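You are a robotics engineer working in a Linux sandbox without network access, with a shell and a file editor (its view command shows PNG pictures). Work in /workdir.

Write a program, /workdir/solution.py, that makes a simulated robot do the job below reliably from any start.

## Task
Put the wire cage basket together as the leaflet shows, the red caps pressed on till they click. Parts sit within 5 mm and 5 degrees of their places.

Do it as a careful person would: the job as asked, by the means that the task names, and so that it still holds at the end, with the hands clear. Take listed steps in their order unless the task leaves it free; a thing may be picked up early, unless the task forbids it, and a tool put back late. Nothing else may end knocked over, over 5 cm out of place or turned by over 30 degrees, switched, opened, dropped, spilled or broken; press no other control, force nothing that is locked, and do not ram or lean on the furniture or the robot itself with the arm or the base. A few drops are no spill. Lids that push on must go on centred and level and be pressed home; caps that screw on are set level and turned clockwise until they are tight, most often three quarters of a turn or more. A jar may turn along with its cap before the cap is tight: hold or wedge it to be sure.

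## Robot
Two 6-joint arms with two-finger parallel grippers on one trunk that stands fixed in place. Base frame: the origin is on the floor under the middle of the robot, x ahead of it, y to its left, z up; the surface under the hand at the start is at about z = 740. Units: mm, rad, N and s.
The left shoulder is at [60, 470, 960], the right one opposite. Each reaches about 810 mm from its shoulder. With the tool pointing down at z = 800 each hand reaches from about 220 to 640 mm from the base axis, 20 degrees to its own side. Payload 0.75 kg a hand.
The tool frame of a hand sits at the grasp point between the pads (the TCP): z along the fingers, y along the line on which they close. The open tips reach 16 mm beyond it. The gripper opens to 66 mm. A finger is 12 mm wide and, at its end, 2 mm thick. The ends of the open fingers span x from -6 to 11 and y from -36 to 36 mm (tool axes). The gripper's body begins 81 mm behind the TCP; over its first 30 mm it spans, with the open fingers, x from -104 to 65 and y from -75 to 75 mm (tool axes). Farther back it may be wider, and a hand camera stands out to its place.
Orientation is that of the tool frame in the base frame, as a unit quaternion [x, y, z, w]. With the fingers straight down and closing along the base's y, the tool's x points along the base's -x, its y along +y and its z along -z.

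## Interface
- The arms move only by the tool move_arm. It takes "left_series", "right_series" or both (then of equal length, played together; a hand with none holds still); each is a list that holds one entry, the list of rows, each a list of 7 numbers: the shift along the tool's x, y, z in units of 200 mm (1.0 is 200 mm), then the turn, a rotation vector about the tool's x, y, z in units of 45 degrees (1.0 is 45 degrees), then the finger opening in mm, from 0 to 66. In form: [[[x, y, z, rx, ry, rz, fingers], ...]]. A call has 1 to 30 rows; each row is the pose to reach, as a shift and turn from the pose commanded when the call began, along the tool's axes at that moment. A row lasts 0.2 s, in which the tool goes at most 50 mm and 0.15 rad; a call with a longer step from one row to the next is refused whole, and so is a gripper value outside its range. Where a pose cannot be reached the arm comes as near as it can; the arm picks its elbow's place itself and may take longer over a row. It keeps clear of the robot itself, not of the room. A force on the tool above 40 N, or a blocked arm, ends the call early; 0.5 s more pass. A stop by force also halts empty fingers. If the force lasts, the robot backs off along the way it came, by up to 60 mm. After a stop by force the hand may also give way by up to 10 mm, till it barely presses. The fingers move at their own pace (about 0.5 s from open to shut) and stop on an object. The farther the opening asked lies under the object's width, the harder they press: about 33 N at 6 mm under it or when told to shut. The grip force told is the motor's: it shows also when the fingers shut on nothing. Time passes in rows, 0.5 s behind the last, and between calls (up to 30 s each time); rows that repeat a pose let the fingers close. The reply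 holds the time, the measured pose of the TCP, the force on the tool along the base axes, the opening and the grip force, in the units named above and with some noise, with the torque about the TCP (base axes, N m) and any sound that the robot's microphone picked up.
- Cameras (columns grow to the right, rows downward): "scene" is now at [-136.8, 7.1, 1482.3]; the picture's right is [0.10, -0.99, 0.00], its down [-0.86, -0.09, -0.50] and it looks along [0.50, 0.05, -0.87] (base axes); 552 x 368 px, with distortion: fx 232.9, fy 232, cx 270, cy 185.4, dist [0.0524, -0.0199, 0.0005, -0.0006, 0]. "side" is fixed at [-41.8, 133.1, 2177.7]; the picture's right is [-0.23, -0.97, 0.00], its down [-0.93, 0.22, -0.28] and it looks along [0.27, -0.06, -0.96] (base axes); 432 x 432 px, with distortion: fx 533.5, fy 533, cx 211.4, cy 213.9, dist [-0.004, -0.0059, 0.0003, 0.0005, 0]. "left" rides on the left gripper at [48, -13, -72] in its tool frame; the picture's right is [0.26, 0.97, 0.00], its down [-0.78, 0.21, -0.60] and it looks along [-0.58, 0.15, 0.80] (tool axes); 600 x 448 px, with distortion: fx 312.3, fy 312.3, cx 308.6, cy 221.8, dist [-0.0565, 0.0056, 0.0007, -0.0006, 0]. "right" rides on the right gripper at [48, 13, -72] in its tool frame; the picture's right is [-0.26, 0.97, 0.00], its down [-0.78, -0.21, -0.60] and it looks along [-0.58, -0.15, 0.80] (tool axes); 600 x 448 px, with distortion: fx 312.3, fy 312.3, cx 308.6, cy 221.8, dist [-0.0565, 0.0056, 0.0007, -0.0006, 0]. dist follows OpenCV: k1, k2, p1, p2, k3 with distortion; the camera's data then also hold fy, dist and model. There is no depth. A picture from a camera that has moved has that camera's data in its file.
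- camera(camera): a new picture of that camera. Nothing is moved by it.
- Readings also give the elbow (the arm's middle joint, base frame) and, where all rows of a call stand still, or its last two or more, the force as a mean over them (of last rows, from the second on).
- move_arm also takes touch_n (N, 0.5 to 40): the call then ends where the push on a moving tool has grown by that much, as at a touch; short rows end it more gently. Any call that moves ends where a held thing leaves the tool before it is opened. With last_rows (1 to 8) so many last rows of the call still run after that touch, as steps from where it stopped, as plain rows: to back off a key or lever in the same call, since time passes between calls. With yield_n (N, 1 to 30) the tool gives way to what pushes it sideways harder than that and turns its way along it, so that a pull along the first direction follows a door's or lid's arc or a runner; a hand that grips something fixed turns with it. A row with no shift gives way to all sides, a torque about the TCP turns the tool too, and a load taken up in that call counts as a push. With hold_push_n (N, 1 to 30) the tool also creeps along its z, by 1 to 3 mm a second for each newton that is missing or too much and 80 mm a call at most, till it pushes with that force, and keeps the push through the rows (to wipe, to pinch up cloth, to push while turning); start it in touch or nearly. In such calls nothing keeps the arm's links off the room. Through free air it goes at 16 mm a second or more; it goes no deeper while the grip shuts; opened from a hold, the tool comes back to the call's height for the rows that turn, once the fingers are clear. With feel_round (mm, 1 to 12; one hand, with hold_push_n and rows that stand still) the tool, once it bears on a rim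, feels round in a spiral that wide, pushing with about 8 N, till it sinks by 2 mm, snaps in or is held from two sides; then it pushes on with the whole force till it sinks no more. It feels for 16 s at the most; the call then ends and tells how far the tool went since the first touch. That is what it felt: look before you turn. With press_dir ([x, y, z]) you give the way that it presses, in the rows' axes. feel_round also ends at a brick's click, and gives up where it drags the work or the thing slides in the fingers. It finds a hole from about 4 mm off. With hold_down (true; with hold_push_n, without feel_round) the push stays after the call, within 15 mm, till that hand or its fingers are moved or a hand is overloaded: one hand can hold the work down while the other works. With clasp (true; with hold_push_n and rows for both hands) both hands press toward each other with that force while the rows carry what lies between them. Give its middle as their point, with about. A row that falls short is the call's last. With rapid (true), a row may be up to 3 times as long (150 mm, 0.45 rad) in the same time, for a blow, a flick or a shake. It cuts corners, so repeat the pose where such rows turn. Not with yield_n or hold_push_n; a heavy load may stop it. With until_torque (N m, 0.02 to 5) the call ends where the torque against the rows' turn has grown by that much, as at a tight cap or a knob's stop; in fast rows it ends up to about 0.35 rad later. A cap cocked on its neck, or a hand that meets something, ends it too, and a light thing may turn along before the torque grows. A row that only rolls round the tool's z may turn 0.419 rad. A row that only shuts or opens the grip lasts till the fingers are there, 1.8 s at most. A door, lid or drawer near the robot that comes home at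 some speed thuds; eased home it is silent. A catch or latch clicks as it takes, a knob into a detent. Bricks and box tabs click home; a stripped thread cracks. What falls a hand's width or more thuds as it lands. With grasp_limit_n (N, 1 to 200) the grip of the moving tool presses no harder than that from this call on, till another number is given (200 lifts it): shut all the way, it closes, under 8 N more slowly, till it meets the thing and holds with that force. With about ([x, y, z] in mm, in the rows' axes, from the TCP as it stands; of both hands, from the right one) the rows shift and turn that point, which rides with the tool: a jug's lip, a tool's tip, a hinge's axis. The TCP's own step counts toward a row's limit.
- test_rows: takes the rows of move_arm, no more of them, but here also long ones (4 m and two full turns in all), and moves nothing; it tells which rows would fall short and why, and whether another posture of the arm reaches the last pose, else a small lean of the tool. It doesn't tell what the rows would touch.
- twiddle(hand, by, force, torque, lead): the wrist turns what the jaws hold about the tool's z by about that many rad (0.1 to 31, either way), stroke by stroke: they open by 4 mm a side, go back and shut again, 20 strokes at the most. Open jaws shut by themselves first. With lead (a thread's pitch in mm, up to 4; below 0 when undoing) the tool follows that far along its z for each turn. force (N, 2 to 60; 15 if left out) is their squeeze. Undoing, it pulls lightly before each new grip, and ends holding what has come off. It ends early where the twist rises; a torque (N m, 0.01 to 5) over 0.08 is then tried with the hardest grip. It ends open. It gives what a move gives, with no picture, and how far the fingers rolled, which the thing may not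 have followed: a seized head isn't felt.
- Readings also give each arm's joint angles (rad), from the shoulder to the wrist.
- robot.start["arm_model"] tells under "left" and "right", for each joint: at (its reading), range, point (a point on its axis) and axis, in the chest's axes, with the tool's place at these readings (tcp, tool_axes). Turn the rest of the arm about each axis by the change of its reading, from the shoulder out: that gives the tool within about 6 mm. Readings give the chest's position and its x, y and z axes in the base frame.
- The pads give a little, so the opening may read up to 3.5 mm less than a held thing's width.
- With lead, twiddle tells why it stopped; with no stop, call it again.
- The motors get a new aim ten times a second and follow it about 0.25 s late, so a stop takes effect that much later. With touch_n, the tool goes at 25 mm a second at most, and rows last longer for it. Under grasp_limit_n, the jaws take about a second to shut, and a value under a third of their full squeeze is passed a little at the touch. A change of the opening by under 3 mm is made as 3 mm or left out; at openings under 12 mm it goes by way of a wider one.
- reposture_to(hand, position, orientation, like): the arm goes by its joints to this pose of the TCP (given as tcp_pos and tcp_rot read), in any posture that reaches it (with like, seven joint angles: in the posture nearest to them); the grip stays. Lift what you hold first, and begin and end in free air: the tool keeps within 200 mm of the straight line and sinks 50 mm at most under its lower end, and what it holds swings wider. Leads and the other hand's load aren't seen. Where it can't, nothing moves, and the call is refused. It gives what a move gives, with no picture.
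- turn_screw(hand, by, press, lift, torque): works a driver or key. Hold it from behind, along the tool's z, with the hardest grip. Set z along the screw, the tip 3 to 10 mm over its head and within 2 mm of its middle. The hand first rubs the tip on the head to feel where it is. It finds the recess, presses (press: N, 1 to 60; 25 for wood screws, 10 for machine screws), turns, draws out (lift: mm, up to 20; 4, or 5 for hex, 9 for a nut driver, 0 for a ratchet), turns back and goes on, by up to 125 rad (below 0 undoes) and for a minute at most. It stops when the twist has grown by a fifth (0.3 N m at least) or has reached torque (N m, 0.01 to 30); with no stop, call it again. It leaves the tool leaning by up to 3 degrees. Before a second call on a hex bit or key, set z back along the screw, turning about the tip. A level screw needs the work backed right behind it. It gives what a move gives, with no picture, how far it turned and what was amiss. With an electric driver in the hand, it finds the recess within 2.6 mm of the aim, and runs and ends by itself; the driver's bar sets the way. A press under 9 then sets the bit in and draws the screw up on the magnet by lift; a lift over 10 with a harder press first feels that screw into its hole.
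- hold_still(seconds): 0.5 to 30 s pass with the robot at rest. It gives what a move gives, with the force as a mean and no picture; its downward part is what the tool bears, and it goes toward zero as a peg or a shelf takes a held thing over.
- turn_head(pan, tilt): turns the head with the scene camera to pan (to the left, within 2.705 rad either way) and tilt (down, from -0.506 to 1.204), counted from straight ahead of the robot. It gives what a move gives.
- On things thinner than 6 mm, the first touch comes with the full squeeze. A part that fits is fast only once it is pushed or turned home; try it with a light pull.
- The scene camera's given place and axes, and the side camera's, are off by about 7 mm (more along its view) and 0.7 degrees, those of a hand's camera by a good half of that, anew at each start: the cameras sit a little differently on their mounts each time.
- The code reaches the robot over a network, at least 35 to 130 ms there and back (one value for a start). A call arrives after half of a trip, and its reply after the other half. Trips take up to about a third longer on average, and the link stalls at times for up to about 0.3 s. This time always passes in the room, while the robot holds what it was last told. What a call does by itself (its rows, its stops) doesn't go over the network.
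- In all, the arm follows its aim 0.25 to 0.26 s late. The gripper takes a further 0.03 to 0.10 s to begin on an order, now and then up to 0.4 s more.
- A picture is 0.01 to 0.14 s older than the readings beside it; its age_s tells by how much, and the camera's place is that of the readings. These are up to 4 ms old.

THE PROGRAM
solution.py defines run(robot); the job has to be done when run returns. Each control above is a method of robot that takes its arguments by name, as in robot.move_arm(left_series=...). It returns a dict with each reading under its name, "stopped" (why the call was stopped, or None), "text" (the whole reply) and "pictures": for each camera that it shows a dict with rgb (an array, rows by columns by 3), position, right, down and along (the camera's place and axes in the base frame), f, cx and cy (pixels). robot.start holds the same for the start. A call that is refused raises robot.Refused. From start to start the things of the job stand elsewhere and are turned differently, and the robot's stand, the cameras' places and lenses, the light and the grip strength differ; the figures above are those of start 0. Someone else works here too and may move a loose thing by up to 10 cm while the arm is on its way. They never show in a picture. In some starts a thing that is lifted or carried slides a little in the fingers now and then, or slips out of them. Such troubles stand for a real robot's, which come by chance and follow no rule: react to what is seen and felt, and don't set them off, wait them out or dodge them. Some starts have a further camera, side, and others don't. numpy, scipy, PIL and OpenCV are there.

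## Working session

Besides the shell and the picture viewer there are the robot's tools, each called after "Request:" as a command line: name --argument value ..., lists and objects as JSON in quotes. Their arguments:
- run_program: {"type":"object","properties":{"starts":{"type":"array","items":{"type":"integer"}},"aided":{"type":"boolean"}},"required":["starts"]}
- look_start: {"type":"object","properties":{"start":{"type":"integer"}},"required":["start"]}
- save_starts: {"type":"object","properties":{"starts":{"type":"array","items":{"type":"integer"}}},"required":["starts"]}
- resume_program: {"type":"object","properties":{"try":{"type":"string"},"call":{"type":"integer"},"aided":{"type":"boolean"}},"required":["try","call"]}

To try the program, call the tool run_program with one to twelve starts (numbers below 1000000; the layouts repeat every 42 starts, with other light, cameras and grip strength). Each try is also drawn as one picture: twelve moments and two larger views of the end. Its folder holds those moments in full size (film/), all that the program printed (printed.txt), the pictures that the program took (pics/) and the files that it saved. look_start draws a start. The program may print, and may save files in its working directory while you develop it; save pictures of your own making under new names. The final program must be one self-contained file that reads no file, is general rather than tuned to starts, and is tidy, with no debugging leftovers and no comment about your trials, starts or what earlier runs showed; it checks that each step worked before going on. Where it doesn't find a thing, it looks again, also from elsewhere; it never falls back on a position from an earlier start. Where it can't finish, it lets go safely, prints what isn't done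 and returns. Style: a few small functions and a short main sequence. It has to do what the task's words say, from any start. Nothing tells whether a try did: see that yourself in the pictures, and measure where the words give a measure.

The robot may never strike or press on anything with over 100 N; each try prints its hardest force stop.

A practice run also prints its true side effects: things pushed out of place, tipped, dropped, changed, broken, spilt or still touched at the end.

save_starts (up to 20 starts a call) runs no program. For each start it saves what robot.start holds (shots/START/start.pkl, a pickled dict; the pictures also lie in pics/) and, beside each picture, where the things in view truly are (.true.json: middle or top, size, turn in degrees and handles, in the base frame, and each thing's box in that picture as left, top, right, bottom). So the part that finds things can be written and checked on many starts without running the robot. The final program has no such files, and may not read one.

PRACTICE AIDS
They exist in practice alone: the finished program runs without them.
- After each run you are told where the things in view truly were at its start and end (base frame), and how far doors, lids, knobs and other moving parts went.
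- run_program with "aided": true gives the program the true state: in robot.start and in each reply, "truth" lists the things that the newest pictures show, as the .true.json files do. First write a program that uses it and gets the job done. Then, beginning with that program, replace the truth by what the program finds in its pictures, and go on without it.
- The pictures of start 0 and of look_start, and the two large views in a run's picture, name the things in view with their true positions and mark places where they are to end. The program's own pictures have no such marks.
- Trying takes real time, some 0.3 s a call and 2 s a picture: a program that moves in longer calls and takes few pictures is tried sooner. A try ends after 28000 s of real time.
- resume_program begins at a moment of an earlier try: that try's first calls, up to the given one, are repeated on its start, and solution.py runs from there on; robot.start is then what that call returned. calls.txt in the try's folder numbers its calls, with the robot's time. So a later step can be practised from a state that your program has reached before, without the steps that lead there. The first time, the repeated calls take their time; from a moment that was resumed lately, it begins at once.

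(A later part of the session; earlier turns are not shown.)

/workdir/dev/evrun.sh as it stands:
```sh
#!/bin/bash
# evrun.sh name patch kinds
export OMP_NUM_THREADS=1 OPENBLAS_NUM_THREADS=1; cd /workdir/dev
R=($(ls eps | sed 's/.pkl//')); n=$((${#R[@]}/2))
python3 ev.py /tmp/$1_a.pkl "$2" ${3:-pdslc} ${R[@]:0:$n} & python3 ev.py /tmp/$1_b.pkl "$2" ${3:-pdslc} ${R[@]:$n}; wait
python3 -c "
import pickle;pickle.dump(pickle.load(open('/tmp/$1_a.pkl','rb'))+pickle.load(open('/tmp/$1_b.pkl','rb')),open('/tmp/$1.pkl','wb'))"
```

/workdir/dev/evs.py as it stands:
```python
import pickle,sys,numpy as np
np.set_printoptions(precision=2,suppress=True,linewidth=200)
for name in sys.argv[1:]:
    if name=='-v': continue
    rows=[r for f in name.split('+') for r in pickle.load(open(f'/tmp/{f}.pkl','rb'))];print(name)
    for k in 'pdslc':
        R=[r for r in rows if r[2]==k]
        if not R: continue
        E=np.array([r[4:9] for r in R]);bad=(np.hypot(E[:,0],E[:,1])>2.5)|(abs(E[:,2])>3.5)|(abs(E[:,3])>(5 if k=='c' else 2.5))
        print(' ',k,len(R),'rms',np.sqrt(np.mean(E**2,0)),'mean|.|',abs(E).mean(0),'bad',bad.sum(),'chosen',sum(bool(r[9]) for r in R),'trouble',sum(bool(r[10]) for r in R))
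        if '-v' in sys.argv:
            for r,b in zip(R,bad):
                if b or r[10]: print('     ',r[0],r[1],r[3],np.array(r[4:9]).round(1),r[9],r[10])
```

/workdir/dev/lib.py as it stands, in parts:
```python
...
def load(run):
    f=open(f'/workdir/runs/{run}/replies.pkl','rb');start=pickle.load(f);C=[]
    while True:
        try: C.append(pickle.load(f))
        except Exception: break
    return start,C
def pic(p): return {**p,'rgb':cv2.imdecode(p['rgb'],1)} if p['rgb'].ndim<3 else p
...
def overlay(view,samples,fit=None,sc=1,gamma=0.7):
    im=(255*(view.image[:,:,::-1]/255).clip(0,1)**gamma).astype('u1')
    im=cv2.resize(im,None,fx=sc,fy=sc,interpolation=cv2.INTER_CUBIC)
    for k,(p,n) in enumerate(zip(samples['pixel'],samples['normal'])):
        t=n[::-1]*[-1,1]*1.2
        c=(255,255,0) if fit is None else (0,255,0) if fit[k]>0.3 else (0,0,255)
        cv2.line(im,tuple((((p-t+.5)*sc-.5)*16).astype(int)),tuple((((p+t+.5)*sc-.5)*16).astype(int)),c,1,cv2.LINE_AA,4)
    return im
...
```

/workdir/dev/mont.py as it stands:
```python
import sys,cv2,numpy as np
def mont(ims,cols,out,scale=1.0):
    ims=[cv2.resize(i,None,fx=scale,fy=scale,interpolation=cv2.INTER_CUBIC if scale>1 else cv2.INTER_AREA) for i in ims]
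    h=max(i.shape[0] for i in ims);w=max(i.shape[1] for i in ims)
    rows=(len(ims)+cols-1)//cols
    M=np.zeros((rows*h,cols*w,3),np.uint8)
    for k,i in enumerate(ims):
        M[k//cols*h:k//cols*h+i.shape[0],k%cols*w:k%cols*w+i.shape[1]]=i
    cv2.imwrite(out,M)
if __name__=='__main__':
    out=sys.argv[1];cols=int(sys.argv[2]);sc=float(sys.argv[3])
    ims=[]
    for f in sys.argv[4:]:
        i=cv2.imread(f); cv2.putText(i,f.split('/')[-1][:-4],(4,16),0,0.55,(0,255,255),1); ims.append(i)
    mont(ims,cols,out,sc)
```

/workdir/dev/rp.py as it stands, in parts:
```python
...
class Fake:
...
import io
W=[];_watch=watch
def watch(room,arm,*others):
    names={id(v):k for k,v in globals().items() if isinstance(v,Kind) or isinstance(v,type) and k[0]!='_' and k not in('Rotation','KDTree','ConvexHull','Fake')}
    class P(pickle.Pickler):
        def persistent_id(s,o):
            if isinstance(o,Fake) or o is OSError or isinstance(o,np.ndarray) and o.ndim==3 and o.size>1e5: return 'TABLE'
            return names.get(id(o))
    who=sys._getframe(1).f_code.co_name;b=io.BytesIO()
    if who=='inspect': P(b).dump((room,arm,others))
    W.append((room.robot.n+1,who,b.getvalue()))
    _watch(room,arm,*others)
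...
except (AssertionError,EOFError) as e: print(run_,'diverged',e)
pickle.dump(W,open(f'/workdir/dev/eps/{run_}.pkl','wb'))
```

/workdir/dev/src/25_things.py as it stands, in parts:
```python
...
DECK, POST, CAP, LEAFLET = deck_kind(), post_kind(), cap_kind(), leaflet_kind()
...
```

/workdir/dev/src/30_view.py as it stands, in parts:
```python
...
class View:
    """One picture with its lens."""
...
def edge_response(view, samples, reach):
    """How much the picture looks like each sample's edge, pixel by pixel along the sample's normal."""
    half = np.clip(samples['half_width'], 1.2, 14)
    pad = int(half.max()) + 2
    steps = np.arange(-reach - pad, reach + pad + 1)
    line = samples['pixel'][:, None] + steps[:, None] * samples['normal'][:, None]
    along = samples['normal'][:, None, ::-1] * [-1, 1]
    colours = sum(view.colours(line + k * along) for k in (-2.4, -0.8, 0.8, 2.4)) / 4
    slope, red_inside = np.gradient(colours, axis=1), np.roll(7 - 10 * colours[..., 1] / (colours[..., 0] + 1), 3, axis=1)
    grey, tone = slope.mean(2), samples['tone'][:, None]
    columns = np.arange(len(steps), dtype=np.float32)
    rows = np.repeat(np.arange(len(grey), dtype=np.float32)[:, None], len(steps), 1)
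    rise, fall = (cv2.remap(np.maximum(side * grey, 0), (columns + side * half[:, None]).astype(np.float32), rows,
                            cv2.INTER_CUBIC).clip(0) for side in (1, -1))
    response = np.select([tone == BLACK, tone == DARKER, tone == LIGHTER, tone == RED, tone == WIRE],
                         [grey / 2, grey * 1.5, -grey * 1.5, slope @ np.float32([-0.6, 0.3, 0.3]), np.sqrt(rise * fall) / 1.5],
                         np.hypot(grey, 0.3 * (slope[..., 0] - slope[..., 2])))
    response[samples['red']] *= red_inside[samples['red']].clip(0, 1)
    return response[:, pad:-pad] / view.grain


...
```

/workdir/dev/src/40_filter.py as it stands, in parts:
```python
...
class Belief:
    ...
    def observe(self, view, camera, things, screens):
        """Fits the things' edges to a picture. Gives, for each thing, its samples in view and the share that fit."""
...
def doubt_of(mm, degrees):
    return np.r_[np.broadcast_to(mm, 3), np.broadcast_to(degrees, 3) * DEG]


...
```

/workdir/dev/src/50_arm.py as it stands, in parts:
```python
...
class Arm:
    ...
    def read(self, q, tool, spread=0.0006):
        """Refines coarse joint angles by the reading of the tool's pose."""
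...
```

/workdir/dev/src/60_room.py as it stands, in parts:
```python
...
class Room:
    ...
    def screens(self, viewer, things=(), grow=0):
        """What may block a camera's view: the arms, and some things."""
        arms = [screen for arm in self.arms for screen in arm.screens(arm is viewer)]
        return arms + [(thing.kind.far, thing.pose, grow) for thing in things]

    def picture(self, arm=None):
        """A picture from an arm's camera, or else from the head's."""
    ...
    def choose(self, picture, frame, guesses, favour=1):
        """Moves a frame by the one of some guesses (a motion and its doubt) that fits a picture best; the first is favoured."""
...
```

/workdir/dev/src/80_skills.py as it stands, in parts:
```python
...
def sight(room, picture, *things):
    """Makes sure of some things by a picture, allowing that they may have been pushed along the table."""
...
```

```bash
cd /workdir/dev; cat src/25_things.py src/65_find.py
```

```text
def box_points(box, spacing):
    """Points all over the surface of a box (x0, x1, y0, y1, z0, z1)."""
    box = np.reshape(box, (3, 2))
    grid = np.array(list(itertools.product(*(np.linspace(a, b, int((b - a) / spacing) + 2) for a, b in box))))
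    return grid[np.any(grid[:, :, None] == box, axis=(1, 2))]


class Boxes:
    """Boxes to keep clear of, given as pairs of a pose and the boxes in its frame."""

    def __init__(self, placed):
        pairs = [(inverse(pose), box) for pose, boxes in placed for box in np.reshape(boxes, (-1, 3, 2))]
        self.axes = np.float32([pose[:3, :3] for pose, box in pairs])
        self.middle = np.float32([box.mean(1) - pose[:3, 3] for pose, box in pairs])[..., None]
        self.half = np.float32([np.diff(box) / 2 for pose, box in pairs])

    def gaps(self, points):
        """How far some points stay clear of each box."""
        return (abs(self.axes @ np.float32(points).T - self.middle) - self.half).max(1).min(1)

    def clearance(self, points):
        return self.gaps(points).min()


# ---------------------------------------------------------------- the hand

PAD = shift(2.5, 0, 7)   # the middle of the pads in the tool frame
HAND_BULK = [(-26, 20, -77, 77, -104, -79), (-114, 22, -25, 25, -142, -94), (20, 68, -24, 24, -100, -76),
             (-38, 38, -38, 38, -230, -140)]
HAND_POINTS = np.concatenate([box_points(box, 24) for box in HAND_BULK])
FINGER_RINGS = [rectangle(-3, 8, 0, 2, 16.5), rectangle(-17, 19, 1.5, 17, -20), rectangle(-31, 28, 4, 28, -50),
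                rectangle(-27, 25, 4, 28, -80)]
FINGER_POINTS = np.concatenate([np.linspace(a, b, 4) for a, b in zip(FINGER_RINGS, FINGER_RINGS[1:])]).reshape(-1, 3)


def on_fingers(points, width):
    return [(np.array(points) + [0, width / 2, 0]) * [1, side, 1] for side in (-1, 1)]


@functools.lru_cache(32)
def hand_points(width):
    return np.concatenate([HAND_POINTS, *on_fingers(FINGER_POINTS, width)])


@functools.lru_cache(32)
def hand_bulk(width):
    slices = [finger[k:k + 8] for finger in on_fingers(FINGER_POINTS, width) for k in (0, 4, 8, 16, 20)]
    slices += on_fingers(FINGER_POINTS[24:], width)
    return HAND_BULK + [np.c_[piece.min(0), piece.max(0)].ravel() for piece in slices]


@functools.cache
def finger_shape(width, outline=False):
    """The fingers at an opening: with the edges that the hand's camera sees, or as a screen only."""
    shape, tip = Shape(), [[-2.5, 0, 16.5], [7.55, 0, 16.55], [7.55, 1.55, 16.55], [-2.5, 1.55, 16.5]]
    root = ([[-26.1, 6.55, -49.5], [18.6, 1.55, -19.5], [14.55, 17.85, -19.5], [-20.2, 19.95, -49.5]] if outline
            else [[-31, 6.5, -62], [19, 1.5, -20], [21, 32, -50], [-31, 30, -62]])
    knuckle = [[(x, y, z) for x, z in ((11, -31), (22, -36), (26, -43), (28, -52), (25, -80), (11, -80))] for y in (4, 29)]
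    for rings in on_fingers([tip, root], width):
        shape.solid(*rings, tone=BLACK if outline else None)
        shape.edges = np.r_[shape.edges[:-8], shape.edges[-4:]]
    for rings in on_fingers(knuckle, width):
        shape.solid(*rings, tone=None)
    return shape


def grasp_at(point, yaw, tilt, roll=0):
    """The tool's pose with the pads at a point: pointing down, but for a tilt about the line on which they close
    and a roll of that line."""
    return shift(*point) @ turn('z', yaw * DEG) @ turn('x', roll * DEG) @ turn('y', np.pi - tilt * DEG) @ inverse(PAD)


# ---------------------------------------------------------------- the things

DECK_TOP, CLIP_TOP, TENON, POST_TOP, STUD_TOP, CAP_TOP = 32.0, 68.0, 22.0, 147.0, 155.0, 18.0
SOCKET_X, SOCKET_Y, PLATE = 128.0, 88.0, 31.0
CORNERS = list(itertools.product((-1, 1), repeat=2))


class Kind:
    """A sort of thing: its shapes from near and far, its bulk as boxes, and its grasps, each with a cost.

    Its twins are the turns that leave it the same.
    """

    def __init__(self, name, near, bulk, far=None, width=0, twins=2, grasps=()):
        self.name, self.near, self.far, self.width = name, near, far or near, width
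        self.bulk = np.reshape(bulk, (-1, 3, 2)).astype(float)
        self.middle = self.bulk[0].mean(1)
        self.feet = np.outer(self.bulk[0, 0], (twins <= 4, 0, 0))   # the ends of its lower edge; a round thing's centre
        self.twins = [turn('z', 2 * np.pi * k / twins) for k in range(twins)]
        self.points = box_points(self.bulk[0], 16)
        own = Boxes([(np.eye(4), bulk)])
        self.grasps = [(grasp, cost) for grasp, cost in grasps if own.clearance(apply(grasp, HAND_POINTS)) > 5]

    def width_at(self, grasp):
        """How wide it is between the pads: a panel's plate can also be taken from edge to edge."""
        by_edges = self in PANELS and abs(grasp[2, 1]) > 0.9 and abs(self.bulk[0, 2, 1] - PLATE / 2 - grasp[2, 3]) < 7
        return PLATE if by_edges else self.width

    def is_wire_at(self, grasp):
        return self in PANELS and np.linalg.norm((grasp @ PAD)[:3, 3] - (0, 0, self.bulk[0, 2, 1])) > 32

    def up_at(self, grasp):
        """Which of its axes should point up in a grasp: a panel should hang from the edge that is held."""
        out = ((grasp @ PAD)[:3, 3] - self.middle) / np.ptp(self.bulk[0], axis=1) * [1, 0, 1]
        return np.sign(out) * (abs(out) == abs(out).max()) if self in PANELS else np.eye(3)[2]

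    def shape_from(self, mm_per_pixel):
        return self.near if mm_per_pixel < 1.7 else self.far


def deck_kind():
    shape = Shape().box(-150, 150, -110, 110, 0, DECK_TOP, BLACK)
    for sx, sy in CORNERS:
        shape.patch(rectangle(-8.2, 8.2, -8.2, 8.2, DECK_TOP) + [sx * SOCKET_X, sy * SOCKET_Y, 0], DARKER)
        cheek = ((3.5, DECK_TOP), (3.5, 59), (7.3, CLIP_TOP))
        shape.solid(*(rectangle(x, 8.3, 59, 81, z) * [sx, sy, 1] for x, z in cheek), tone=DARKER)
    for x in (-95, -70, -45, 45, 70, 95):
        shape.patch(rectangle(x - 5.7, x + 5.7, -59.9, 59.9, DECK_TOP + 0.8), LIGHTER)
    bulk = [(-150, 150, -110, 110, 0, DECK_TOP), (-9, 9, 59, 81, 0, CLIP_TOP), (-9, 9, -81, -59, 0, CLIP_TOP)]
    grasps = [(grasp_at((0, y, 52), 90, tilt), (tilt / 40) ** 2) for y in (-70, 70) for tilt in range(-50, 51, 10)]
    return Kind('deck', shape, bulk, None, 17, 2, grasps)


def post_kind():
    near = Shape().box(-6, 6, -6, 6, TENON, POST_TOP).box(-6.5, 6.5, -6.5, 6.5, 0, TENON + 1)
    near.solid(circle(3.8, POST_TOP, 8), circle(3.8, STUD_TOP, 8), tone=None)
    for sx, sy in CORNERS:
        near.solid(*(rectangle(w, 14, w, 14, z) * [sx, sy, 1] for w, z in ((3.65, TENON), (3.65, 140), (6.1, POST_TOP))))
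    far = Shape().box(-14, 14, -14, 14, TENON, POST_TOP).box(-6.5, 6.5, -6.5, 6.5, 0, TENON + 1)
    grasps = [(grasp_at((0, 0, z), 0, tilt), ((tilt - 20) / 50) ** 2 + ((z - 80) / 32) ** 2)
              for z in (125, 100, 75, 50) for tilt in range(-130, 131, 10)]
    return Kind('post', near, (-14, 14, -14, 14, 0, STUD_TOP), far, 28, 4, grasps)


def panel_grasps(length, height, cell_middles):
    """By the plate's faces; by the top wire; and, for a fallen panel, by the plate's edges or the other outer wires."""
    end, top, centre = length / 2 - 2.5, height - 2.5, min(cell_middles, key=abs)
    grasps = [(grasp_at((0, 0, height - 14), 0, tilt), (tilt / 45) ** 2) for tilt in range(-64, 65, 8)]
    grasps += [(grasp_at((18 * side, 0, height - 12), 0, -side * tilt), 0.5 + (tilt / 45) ** 2)
               for side in (-1, 1) for tilt in range(-24, 81, 8)]
    for x, roll in itertools.product(cell_middles, range(-72, 73, 12)):
        lever = abs(x) * np.cos(roll * DEG) * length * height / 30000   # how hard its weight twists it between the pads
        price = 2 + (lever / 27) ** 4 + (roll / 50) ** 2
        grasps += [(grasp_at((x - 8 * np.sin(tilt * DEG), 0, top), 0, tilt, roll), price + (tilt / 40) ** 2)
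                   for tilt in range(-36, 37, 12) if 40 < abs(x) < 70 and lever < 41]
    grasps += [(grasp_at((centre, 0, height - PLATE / 2), 0, tilt, roll) @ shift(z=-11 - abs(tilt) / 10), 22 + abs(tilt) / 5)
               for roll in (-90, 90) for tilt in range(-30, 31, 15)]
    grasps += [(shift(x, 0, z) @ turn('y', angle * DEG) @ grasp_at((0, 0, 0), 0, tilt, roll), 20 + np.hypot(tilt, roll) / 30)
               for angle, x, z in ((90, end, height / 2), (180, centre, 2.5), (270, -end, height / 2))
               for roll in range(-75, 76, 25) for tilt in (-20, 0, 20)]
    return grasps


def panel_kind(name, length, height, cells):
    shape, end = Shape().box(-26, 26, -3, 3, height - PLATE, height), length / 2 - 2.5
    for k, x in enumerate(np.linspace(-end, end, cells + 1)):
        shape.wire((x, 0, 9), (x, 0, height - 9), 1.5 if k % cells else 2.5, (30, 0, 0))
    for k, z in enumerate(np.linspace(2.5, height - 2.5, 4)):
        shape.wire((6 - end, 0, z), (end - 6, 0, z), 1.5 if k % 3 else 2.5, (0, 0, 40 if k < 3 else 200))
    grasps = panel_grasps(length, height, np.linspace(-end, end, 2 * cells + 1)[1::2])
    return Kind(name, shape, (-length / 2, length / 2, -3, 3, 0, height), None, 6, 2, grasps)


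def cap_kind():
    shape = Shape().solid(circle(17.4, 0), circle(17.4, 16.3), tone=RED)
    grasps = [(grasp_at((0, 0, 13), 0, tilt), (tilt / 50) ** 2) for tilt in range(-175, 181, 5)]
    grasps += [(grasp_at((0, 0, 13), 0, side * tilt) @ shift(z=-4), 6) for side in (-1, 1) for tilt in range(12, 55, 3)]
    return Kind('cap', shape, (-17, 17, -17, 17, 0, CAP_TOP), None, 35, 48, grasps)


def leaflet_kind():
    shape, sheet = Shape(), shift(0, 0, 5.5) @ turn('x', 60 * DEG)
    shape.patch(apply(sheet, rectangle(-210, 210, 0, 300, 0)), ANY)
    shape.solid(*(apply(sheet, rectangle(-210, 210, 0, 300, z)) for z in (-3, -1)), tone=None)
    shape.patch(apply(sheet, rectangle(106, 197, 31, 97, 0)), BLACK)
    shape.patch(apply(sheet, [(-197, 187, 0), (-166, 215, 0), (-105, 191, 0), (-138, 164, 0)]), BLACK)
    return Kind('leaflet', shape, [(-215, 215, z * 0.57 - 5, 195, 0, z + 55) for z in range(0, 260, 54)], twins=1)


DECK, POST, CAP, LEAFLET = deck_kind(), post_kind(), cap_kind(), leaflet_kind()
DIVIDER = panel_kind('divider', 156, 96, 5)
SHORT, LONG = panel_kind('short panel', 162, 123, 5), panel_kind('long panel', 242, 123, 8)
PANELS = DIVIDER, SHORT, LONG
STAND = Kind('post stand', Shape().box(-62, 62, -66, 66, 0, 30, DARKER), (-62, 62, -66, 66, 0, 30))
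RACK_SLOTS = list(zip((DIVIDER, SHORT, SHORT, LONG, LONG), range(-130, 131, 65)))
RACK_CLIPS = [(x - 12, x + 12, y - 9, y + 9, 0, 50) for kind, y in RACK_SLOTS for x in kind.bulk[0, 0] * 0.94]
RACK = Kind('panel rack', Shape().box(-127, 127, -145, 145, 0, 12, DARKER), [(-127, 127, -145, 145, 0, 12)] + RACK_CLIPS, twins=1)
for clip in RACK_CLIPS:
    RACK.near.box(*clip, tone=None)



# ---------------------------------------------------------------- finding things by their colours

CELL = 5.0
FLOOR_PLAN = np.stack(np.meshgrid(np.arange(160, 1000, CELL), np.arange(-700, 700, CELL), [TABLE]), -1)[:, :, 0]
# For each kind, patches that stand out from what is round them: colour, middle, length, width and rim.
PATCHES = {DECK: [('black', (0, 0, 22), 300, 225, 24)],
           STAND: [('wood', (0, 0, 14), 130, 130, 20)],
           RACK: [('wood', (0, 0, 10), 254, 290, 20), ('yellow', (0, -130, 93), 52, 22, 16)],
           LEAFLET: [('black', (151, 32, 61), 88, 90, 16), ('black', (-151, 95, 169), 66, 56, 20)],
           CAP: [('red', (0, 0, 11), 33, 33, 12)]}


def colour_maps(view, eye):
    """For each colour, how much each pixel has it. The table counts as white."""
    pixels = view.project(apply(inverse(eye), FLOOR_PLAN[70:-70, 44:108]))
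    table = view.colours(pixels)[view.shows(pixels)]
    bright = table[np.argsort(table.sum(1))[len(table) // 2:]]
    red, green, blue = np.moveaxis(view.image / np.median(bright, axis=0) + 0.02, -1, 0)
    warm, reddish = np.log(green / blue), np.log(red / green)
    maps = dict(black=(0.5 - red) / 0.12, wood=np.minimum(warm - 0.1, reddish - 0.08) / 0.1,
                yellow=np.minimum(warm - 0.6, green - 0.4) / 0.15, red=(reddish - 1.5 * warm.clip(0) - 0.25) / 0.2)
    return {name: np.float32(values.clip(0, 1)) for name, values in maps.items()}


def front_edge(view, eye):
    """How far ahead the table begins."""
    strip = FLOOR_PLAN[70:-70, :62]
    grey = view.colours(view.project(apply(inverse(eye), strip))).mean(2)
    return strip[0, np.median(np.gradient(grey, axis=1), axis=0).argmax(), 0]


def search(view, eye, kind, screens=()):
    """The pose on the table at which a picture looks most like a kind of thing, and how much, up to 1."""
    maps, layers = colour_maps(view, eye), []
    for colour, middle, *_ in PATCHES[kind]:
        points = apply(inverse(eye), FLOOR_PLAN + [0, 0, middle[2]])
        layer = cv2.remap(maps[colour], np.float32(view.project(points)), None, cv2.INTER_LINEAR)
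        for shape, pose, grow in screens:
            layer[layer > 0] *= ~hidden(points[layer > 0], shape, inverse(eye) @ pose, grow)
        layers.append(layer)
    reach = int(max(np.hypot(*np.abs(middle[:2]) + np.array(size) / 2 + rim) for _, middle, *size, rim in PATCHES[kind]) / CELL)
    around = np.moveaxis(np.mgrid[-reach:reach + 1, -reach:reach + 1][::-1], 0, -1) * CELL
    best = 0, None
    for yaw in np.arange(0, 360 / len(kind.twins), 3) * DEG:
        score = 1
        for layer, (_, middle, *size, rim) in zip(layers, PATCHES[kind]):
            outside = np.max(abs(around @ turn('z', yaw)[:2, :2] - middle[:2]) - np.array(size) / 2, axis=-1)
            core, whole = (np.clip((edge - outside) / CELL + 0.5, 0, 1) for edge in (0, rim))
            kernel = core / core.sum() - 2 * (whole - core) / np.sum(whole - core)
            score *= cv2.filter2D(layer, -1, kernel, borderType=cv2.BORDER_REPLICATE).clip(0) ** (1 / len(layers))
        if score.max() > best[0]:
            best = score.max(), shift(*FLOOR_PLAN.reshape(-1, 3)[score.argmax()]) @ turn('z', yaw)
    return best
```

```bash
cd /workdir/dev; export OMP_NUM_THREADS=1 OPENBLAS_NUM_THREADS=1; cat > /tmp/c.py <<'E'
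exec(open('/workdir/dev/lib.py').read())
for run,calls in (('023_start151',(438,440,450)),('021_start115',(467,476))):
    s,C=load(run)
    for k in calls:
        n,kw,r=C[k-1];v=View(pic(r['pictures'][kw['camera']]));im=v.image
        red=(im[...,0]+2)/(im[...,1]+2);m=cv2.blur(red,(25,25));y,x=np.unravel_index(m.argmax(),m.shape)
        print(run,k,'grain',v.grain,'dark',v.dark,x,y)
        print(im[y-70:y+1:4,x].T.round())
E
python3 /tmp/c.py; grep -c "cap is not where" ../runs/02[0-3]*/log.txt | grep -v ":0"
```

```text
023_start151 438 grain 0.7913017 dark 67.01603 270 177
[[ 45.  45.  48.  51.  50.  50.  52.  70.  86.  99. 111. 156. 154. 144.  45.  49.  53.  61.]
 [ 25.  25.  27.  28.  25.  24.  27.  38.  43.  54.  74. 154. 154. 146.  32.  23.  26.  30.]
 [ 23.  22.  25.  25.  22.  21.  23.  35.  43.  54.  73. 152. 151. 144.  31.  22.  24.  27.]]
023_start151 440 grain 0.7766814 dark 65.91042 276 193
[[ 34.  34.  34.  39.  38.  37.  37.  36.  38.  52.  81.  99. 102. 112.  71.  49.  54.  62.]
 [ 20.  18.  19.  24.  22.  17.  17.  13.  17.  27.  44.  58.  64.  78.  55.  22.  23.  29.]
 [ 18.  16.  17.  22.  21.  16.  16.  12.  15.  26.  44.  59.  65.  79.  54.  19.  21.  24.]]
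023_start151 450 grain 0.77253914 dark 63.926662 271 194
[[ 33.  35.  36.  36.  38.  36.  38.  41.  41.  50.  75.  95. 110. 137.  49.  50.  56.  60.]
 [ 20.  21.  21.  22.  20.  18.  20.  21.  17.  27.  40.  53.  71. 127.  30.  23.  28.  26.]
 [ 17.  19.  20.  20.  18.  15.  16.  19.  16.  25.  38.  56.  72. 127.  27.  21.  24.  24.]]
021_start115 467 grain 0.7461829 dark 51.227753 283 145
[[92. 91. 92. 93. 91. 87. 86. 80. 61. 29. 28. 31. 32. 33. 34. 33. 29. 27.]
 [92. 91. 92. 94. 90. 87. 86. 80. 56. 16. 15. 17. 17. 17. 20. 16. 13. 12.]
 [88. 87. 90. 90. 86. 85. 83. 77. 55. 15. 12. 15. 14. 15. 17. 15. 12. 10.]]
021_start115 476 grain 0.74904823 dark 52.63734 280 145
[[94. 93. 91. 94. 90. 89. 89. 80. 51. 30. 29. 33. 35. 34. 34. 37. 32. 28.]
 [95. 94. 92. 95. 91. 90. 89. 80. 45. 16. 15. 18. 19. 19. 18. 19. 15. 10.]
 [91. 91. 90. 90. 87. 88. 86. 77. 43. 13. 14. 16. 17. 16. 17. 18. 12.  9.]]
../runs/021_start115/log.txt:2
../runs/022_start133/log.txt:1
../runs/023_start138/log.txt:1
../runs/023_start151/log.txt:6
```

```bash
cd /workdir/dev; export OMP_NUM_THREADS=1 OPENBLAS_NUM_THREADS=1; cat > /tmp/c.py <<'E'
exec(open('/workdir/dev/lib.py').read())
F=[]
for run,calls in (('023_start151',(438,440,450)),('021_start115',(467,))):
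    s,C=load(run)
    for k in calls:
        n,kw,r=C[k-1];v=View(pic(r['pictures'][kw['camera']]));im=v.image
        red=(im[...,0]+2)/(im[...,1]+2)
        a=(255*(im[:,:,::-1]/255)**.6).astype('u1')[60:300,140:440];b=cv2.cvtColor(((np.log(red))*255).clip(0,255).astype('u1'),8)[60:300,140:440]
        F.append(np.r_[a,b])
cv2.imwrite('/tmp/m.png',np.concatenate(F,1))
E
python3 /tmp/c.py; grep -B3 -A3 "cap is not where" ../runs/023_start151/log.txt | cut -c1-200 | head -60
```

```text
[438 850s]   look right m5 de0:71/65 po11:70/90 ca13:26/66 ca14:16/67(d3) ca15:12/68 ca16:60/42(d3)
[440 852s]   look right m1 de0:43/56 ca13:29/58 ca16:63/22
[440 852s]   look right m1 de0:43/58 ca13:30/56
[440 852s] TROUBLE the cap is not where it should be
[442 859s]   look head m2 de0:66/77 ra1:35/95 st2:25/75 le3:70/92 lo7:12/53 po9:13/39 po10:13/68 po11:15/68 po12:16/56
[443 859s] find cap 0.70
[444 859s] find cap 0.71
--
[448 877s]   look right m4 de0:72/70 po11:71/91 ca13:27/65 ca14:12/67 ca15:16/63(d3) ca16:59/37
[450 879s]   look right m2 de0:45/56 ca13:29/61 ca16:63/21
[450 879s]   look right m2 de0:45/57 ca13:30/58
[450 879s] TROUBLE the cap is not where it should be
[452 886s]   look head m1 de0:68/77 ra1:35/95 st2:25/71 le3:70/93 lo7:12/53 po9:13/40 po10:13/68 po11:15/68 po12:16/56
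[454 890s] find cap 0.00
[456 893s] find cap 0.75
--
[470 922s]   look right m4 de0:77/70 st2:14/88 po11:83/91 ca13:12/69 ca14:60/37(d3) ca15:18/63(d3) ca16:28/66
[472 924s]   look right m2 de0:46/68 ca14:64/20 ca15:13/65 ca16:29/62
[472 924s]   look right m2 de0:46/68 ca14:13/65 ca15:30/61
[472 924s] TROUBLE the cap is not where it should be
[474 931s]   look head m1 de0:67/78 ra1:35/95 st2:25/74 le3:70/93 lo7:12/53 po9:13/40 po10:13/70 po11:15/68 po12:16/57
[477 937s] find cap 0.75
[480 942s] find cap 0.74
--
[488 968s]   look right m2 de0:70/70 po11:68/90 ca13:60/41(d3) ca14:16/70 ca15:12/66 ca16:26/65
[490 970s]   look right m1 de0:43/57 ca13:63/22 ca16:29/59
[490 970s]   look right m1 de0:43/57 ca15:30/57
[490 970s] TROUBLE the cap is not where it should be
[492 977s]   look head m1 de0:68/78 ra1:35/96 st2:25/72 le3:70/93 lo7:12/53 po9:13/40 po10:13/71 po11:15/68 po12:16/57
[493 977s] find cap 0.71
[494 977s] find cap 0.71
--
[498 996s]   look right m3 de0:69/71 po11:60/86 ca13:12/68 ca14:27/67 ca15:16/71(d3) ca16:60/39(d3)
[500 998s]   look right m1 de0:42/60 ca14:28/58 ca16:62/22
[500 998s]   look right m1 de0:43/59 ca14:29/57
[500 998s] TROUBLE the cap is not where it should be
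[502 1005s]   look head m1 de0:68/78 ra1:35/96 st2:25/72 le3:70/92 lo7:12/54 po9:13/40 po10:13/69 po11:15/68 po12:16/53
[503 1005s] find cap 0.71
[504 1005s] find cap 0.71
--
[508 1024s]   look right m4 de0:76/75 st2:12/86 po11:83/93 ca13:12/70 ca14:27/69 ca15:18/67(d4) ca16:60/38(d3)
[510 1026s]   look right m2 de0:44/68 ca14:29/60 ca15:13/65 ca16:67/19
[510 1026s]   look right m2 de0:44/69 ca14:30/59 ca15:13/64
[510 1026s] TROUBLE the cap is not where it should be
[512 1033s]   look head m1 de0:70/79 ra1:35/96 st2:25/73 le3:70/93 lo7:12/53 po9:13/41 po10:13/73 po11:15/69 po12:16/53
[514 1037s] find cap 0.00
[516 1039s] find cap 0.74
```

View /tmp/m.png

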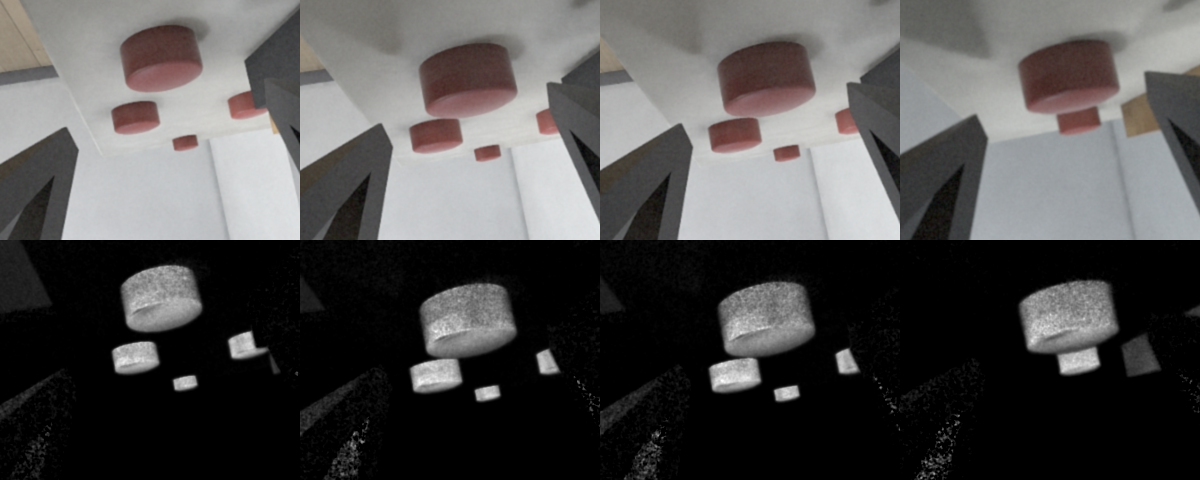

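```bash
cd /workdir/dev; export OMP_NUM_THREADS=1 OPENBLAS_NUM_THREADS=1; python3 - <<'E'
s=open('rp.py').read()
s=s.replace("W=[];_watch=watch\ndef watch(room,arm,*others):","W=[];_watch=sight\ndef sight(room,arm,*others):")
s=s.replace("if who=='inspect': P(b)","if who=='close_on': P(b)").replace("isinstance(o,np.ndarray) and o.ndim==3 and o.size>1e5","isinstance(o,np.ndarray) and o.ndim==3 and o.size>1e5 and o is not arm[0].image")
s=s.replace("    W.append((","    if who=='close_on' and others[0].kind is CAP: W.append((").replace("/workdir/dev/eps/{run_}","/tmp/sight_{run_}")
open('rp2.py','w').write(s)
E
time (python3 rp2.py old/src023 023_start151 & python3 rp2.py old/src023 023_start138; wait); ls -la /tmp/sight*
```

```text
023_start138 whole 568
023_start151 whole 684
-rw-r--r-- 1 agent agent  41997558 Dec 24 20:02 /tmp/sight_023_start138.pkl
-rw-r--r-- 1 agent agent 111435184 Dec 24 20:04 /tmp/sight_023_start151.pkl
real	5m8.149s
user	8m28.691s
sys	0m6.644s
```

```bash
cd /workdir/dev; export OMP_NUM_THREADS=1 OPENBLAS_NUM_THREADS=1; cat > /tmp/c2.py <<'E'
exec(open('/workdir/dev/lib.py').read())
import io,inspect as I
def note(*a):pass
class U(pickle.Unpickler):
    def persistent_load(s,k): return globals()[k]
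src=I.getsource(edge_response)
for w in ('-0.6, 0.3, 0.3','-0.7,0.45,0.45','-0.9,0.6,0.6'):
  exec(src.replace('-0.6, 0.3, 0.3',w));print(w)
  for run in ('023_start151','023_start138'):
    o=[];F=[]
    for n,who,b in pickle.load(open(f'/tmp/sight_{run}.pkl','rb')):
        room,picture,(part,)=U(io.BytesIO(b)).load()
        frame=part
        while frame.parent: frame=frame.parent
        room.choose(picture, frame, [(np.eye(4), scale * doubt_of((1, 1, 0), (0, 0, 0.6))) for scale in (0.3, 7)])
        fits=room.belief.observe(*picture,room.things,room.screens(picture[1].parent));o.append(f'{n}:{fits[part][0]:.0f}/{fits[part][1]*100:.0f}')
        s,e,fit,_=room.belief.last
        F.append(overlay(picture[0],s,fit,3)[180:700,600:1200])
    print(*o)
    if '151' in run: cv2.imwrite('/tmp/m.png',np.concatenate(F[:2],1))
E
python3 /tmp/c2.py
```

```text
-0.6, 0.3, 0.3
439:60/42 441:63/22 449:59/37 451:63/21 471:60/37 473:64/20 489:60/41 491:63/22 499:60/39 501:62/22 509:60/38 511:67/19 531:54/68 533:63/46 567:68/68 569:70/62 591:56/79 593:63/64 626:68/58 628:70/56 657:60/64 659:65/53
431:65/67 433:76/60 466:64/76 468:72/66 503:66/61 505:73/56 533:64/0 538:63/77 540:74/74
-0.7,0.45,0.45
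439:60/66 441:63/41 449:59/66 451:63/38 471:60/62 473:65/39 489:61/65 491:64/36 499:60/64 501:64/37 509:60/63 511:67/36 531:54/78 533:63/58 567:68/76 569:70/72 591:57/81 593:63/66 626:68/60 628:70/59 657:60/75 659:65/67
431:65/80 433:76/73 466:64/84 468:72/80 503:66/62 505:73/58 533:64/0 538:64/81 540:74/80
-0.9,0.6,0.6
439:60/72 441:63/45 449:59/72 451:63/43 471:60/67 473:65/45 489:61/70 491:64/41 499:60/70 501:64/41 509:60/69 511:67/41 531:54/79 533:63/61 567:68/77 569:70/75 591:57/81 593:63/66 626:68/61 628:70/60 657:60/78 659:65/71
431:65/81 433:76/75 466:64/85 468:72/82 503:66/63 505:73/58 533:64/0 538:64/81 540:74/80
```

View /tmp/m.png

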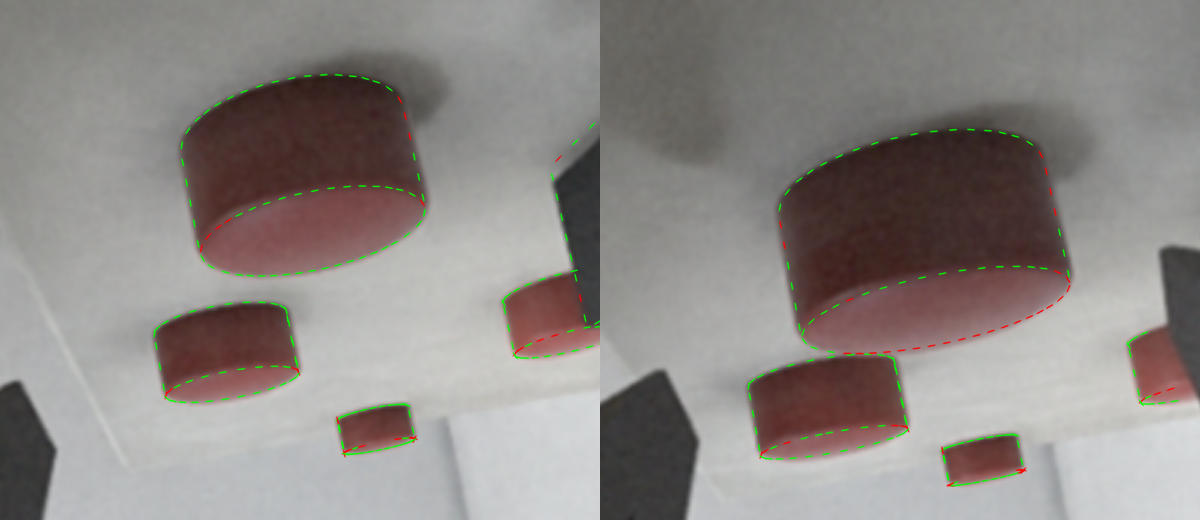

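```bash
cd /workdir/dev; export OMP_NUM_THREADS=1 OPENBLAS_NUM_THREADS=1; cat > /tmp/pa.py <<'E'
import inspect as I
exec(I.getsource(edge_response).replace('-0.6, 0.3, 0.3','-0.9,0.6,0.6'))
E
cat > /tmp/pb.py <<'E'
import inspect as I
exec(I.getsource(edge_response).replace('-0.6, 0.3, 0.3','-0.9,0.6,0.6').replace('7 - 10','7.7 - 10'))
E
./evrun.sh ra /tmp/pa.py c; ./evrun.sh rb /tmp/pb.py c; python3 evs.py ov2 ov3 ra rb | cut -c1-200
```

```text
ov2
  p 331 rms [0.83 0.7  0.68 0.44 0.73] mean|.| [0.64 0.56 0.53 0.38 0.48] bad 1 chosen 3 trouble 0
  c 277 rms [0.58 0.71 0.81 1.46 0.  ] mean|.| [0.45 0.57 0.67 1.08 0.  ] bad 3 chosen 4 trouble 0
ov3
  d 97 rms [0.47 0.69 0.74 0.51 0.43] mean|.| [0.36 0.57 0.62 0.44 0.33] bad 0 chosen 1 trouble 1
  s 193 rms [0.79 0.63 0.49 0.35 0.44] mean|.| [0.66 0.52 0.4  0.3  0.36] bad 0 chosen 0 trouble 0
  l 194 rms [0.75 0.79 0.5  0.56 0.45] mean|.| [0.58 0.62 0.42 0.38 0.36] bad 2 chosen 3 trouble 2bash: ./evrun.sh: Permission denied
bash: ./evrun.sh: Permission denied
Traceback (most recent call last):
  File "/workdir/dev/evs.py", line 5, in <module>
    rows=[r for f in name.split('+') for r in pickle.load(open(f'/tmp/{f}.pkl','rb'))];print(name)
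                                                          ~~~~^^^^^^^^^^^^^^^^^^^^^^
FileNotFoundError: [Errno 2] No such file or directory: '/tmp/ra.pkl'
```

```bash
cd /workdir/dev; bash evrun.sh ra /tmp/pa.py c; bash evrun.sh rb /tmp/pb.py c; python3 evs.py -v ra rb | cut -c1-200
```

```text
ra
  c 277 rms [0.56 0.7  0.84 1.31 0.  ] mean|.| [0.42 0.57 0.7  1.05 0.  ] bad 1 chosen 1 trouble 0
      021_start105 495 inspect [ 0.6  2.7 -0.4 -0.1 -0. ] [] 
rb
  c 277 rms [0.58 0.73 0.82 1.3  0.  ] mean|.| [0.44 0.6  0.68 1.03 0.  ] bad 1 chosen 4 trouble 0
      021_start105 495 inspect [ 0.6  2.7 -0.3 -0.1 -0. ] [] 
```

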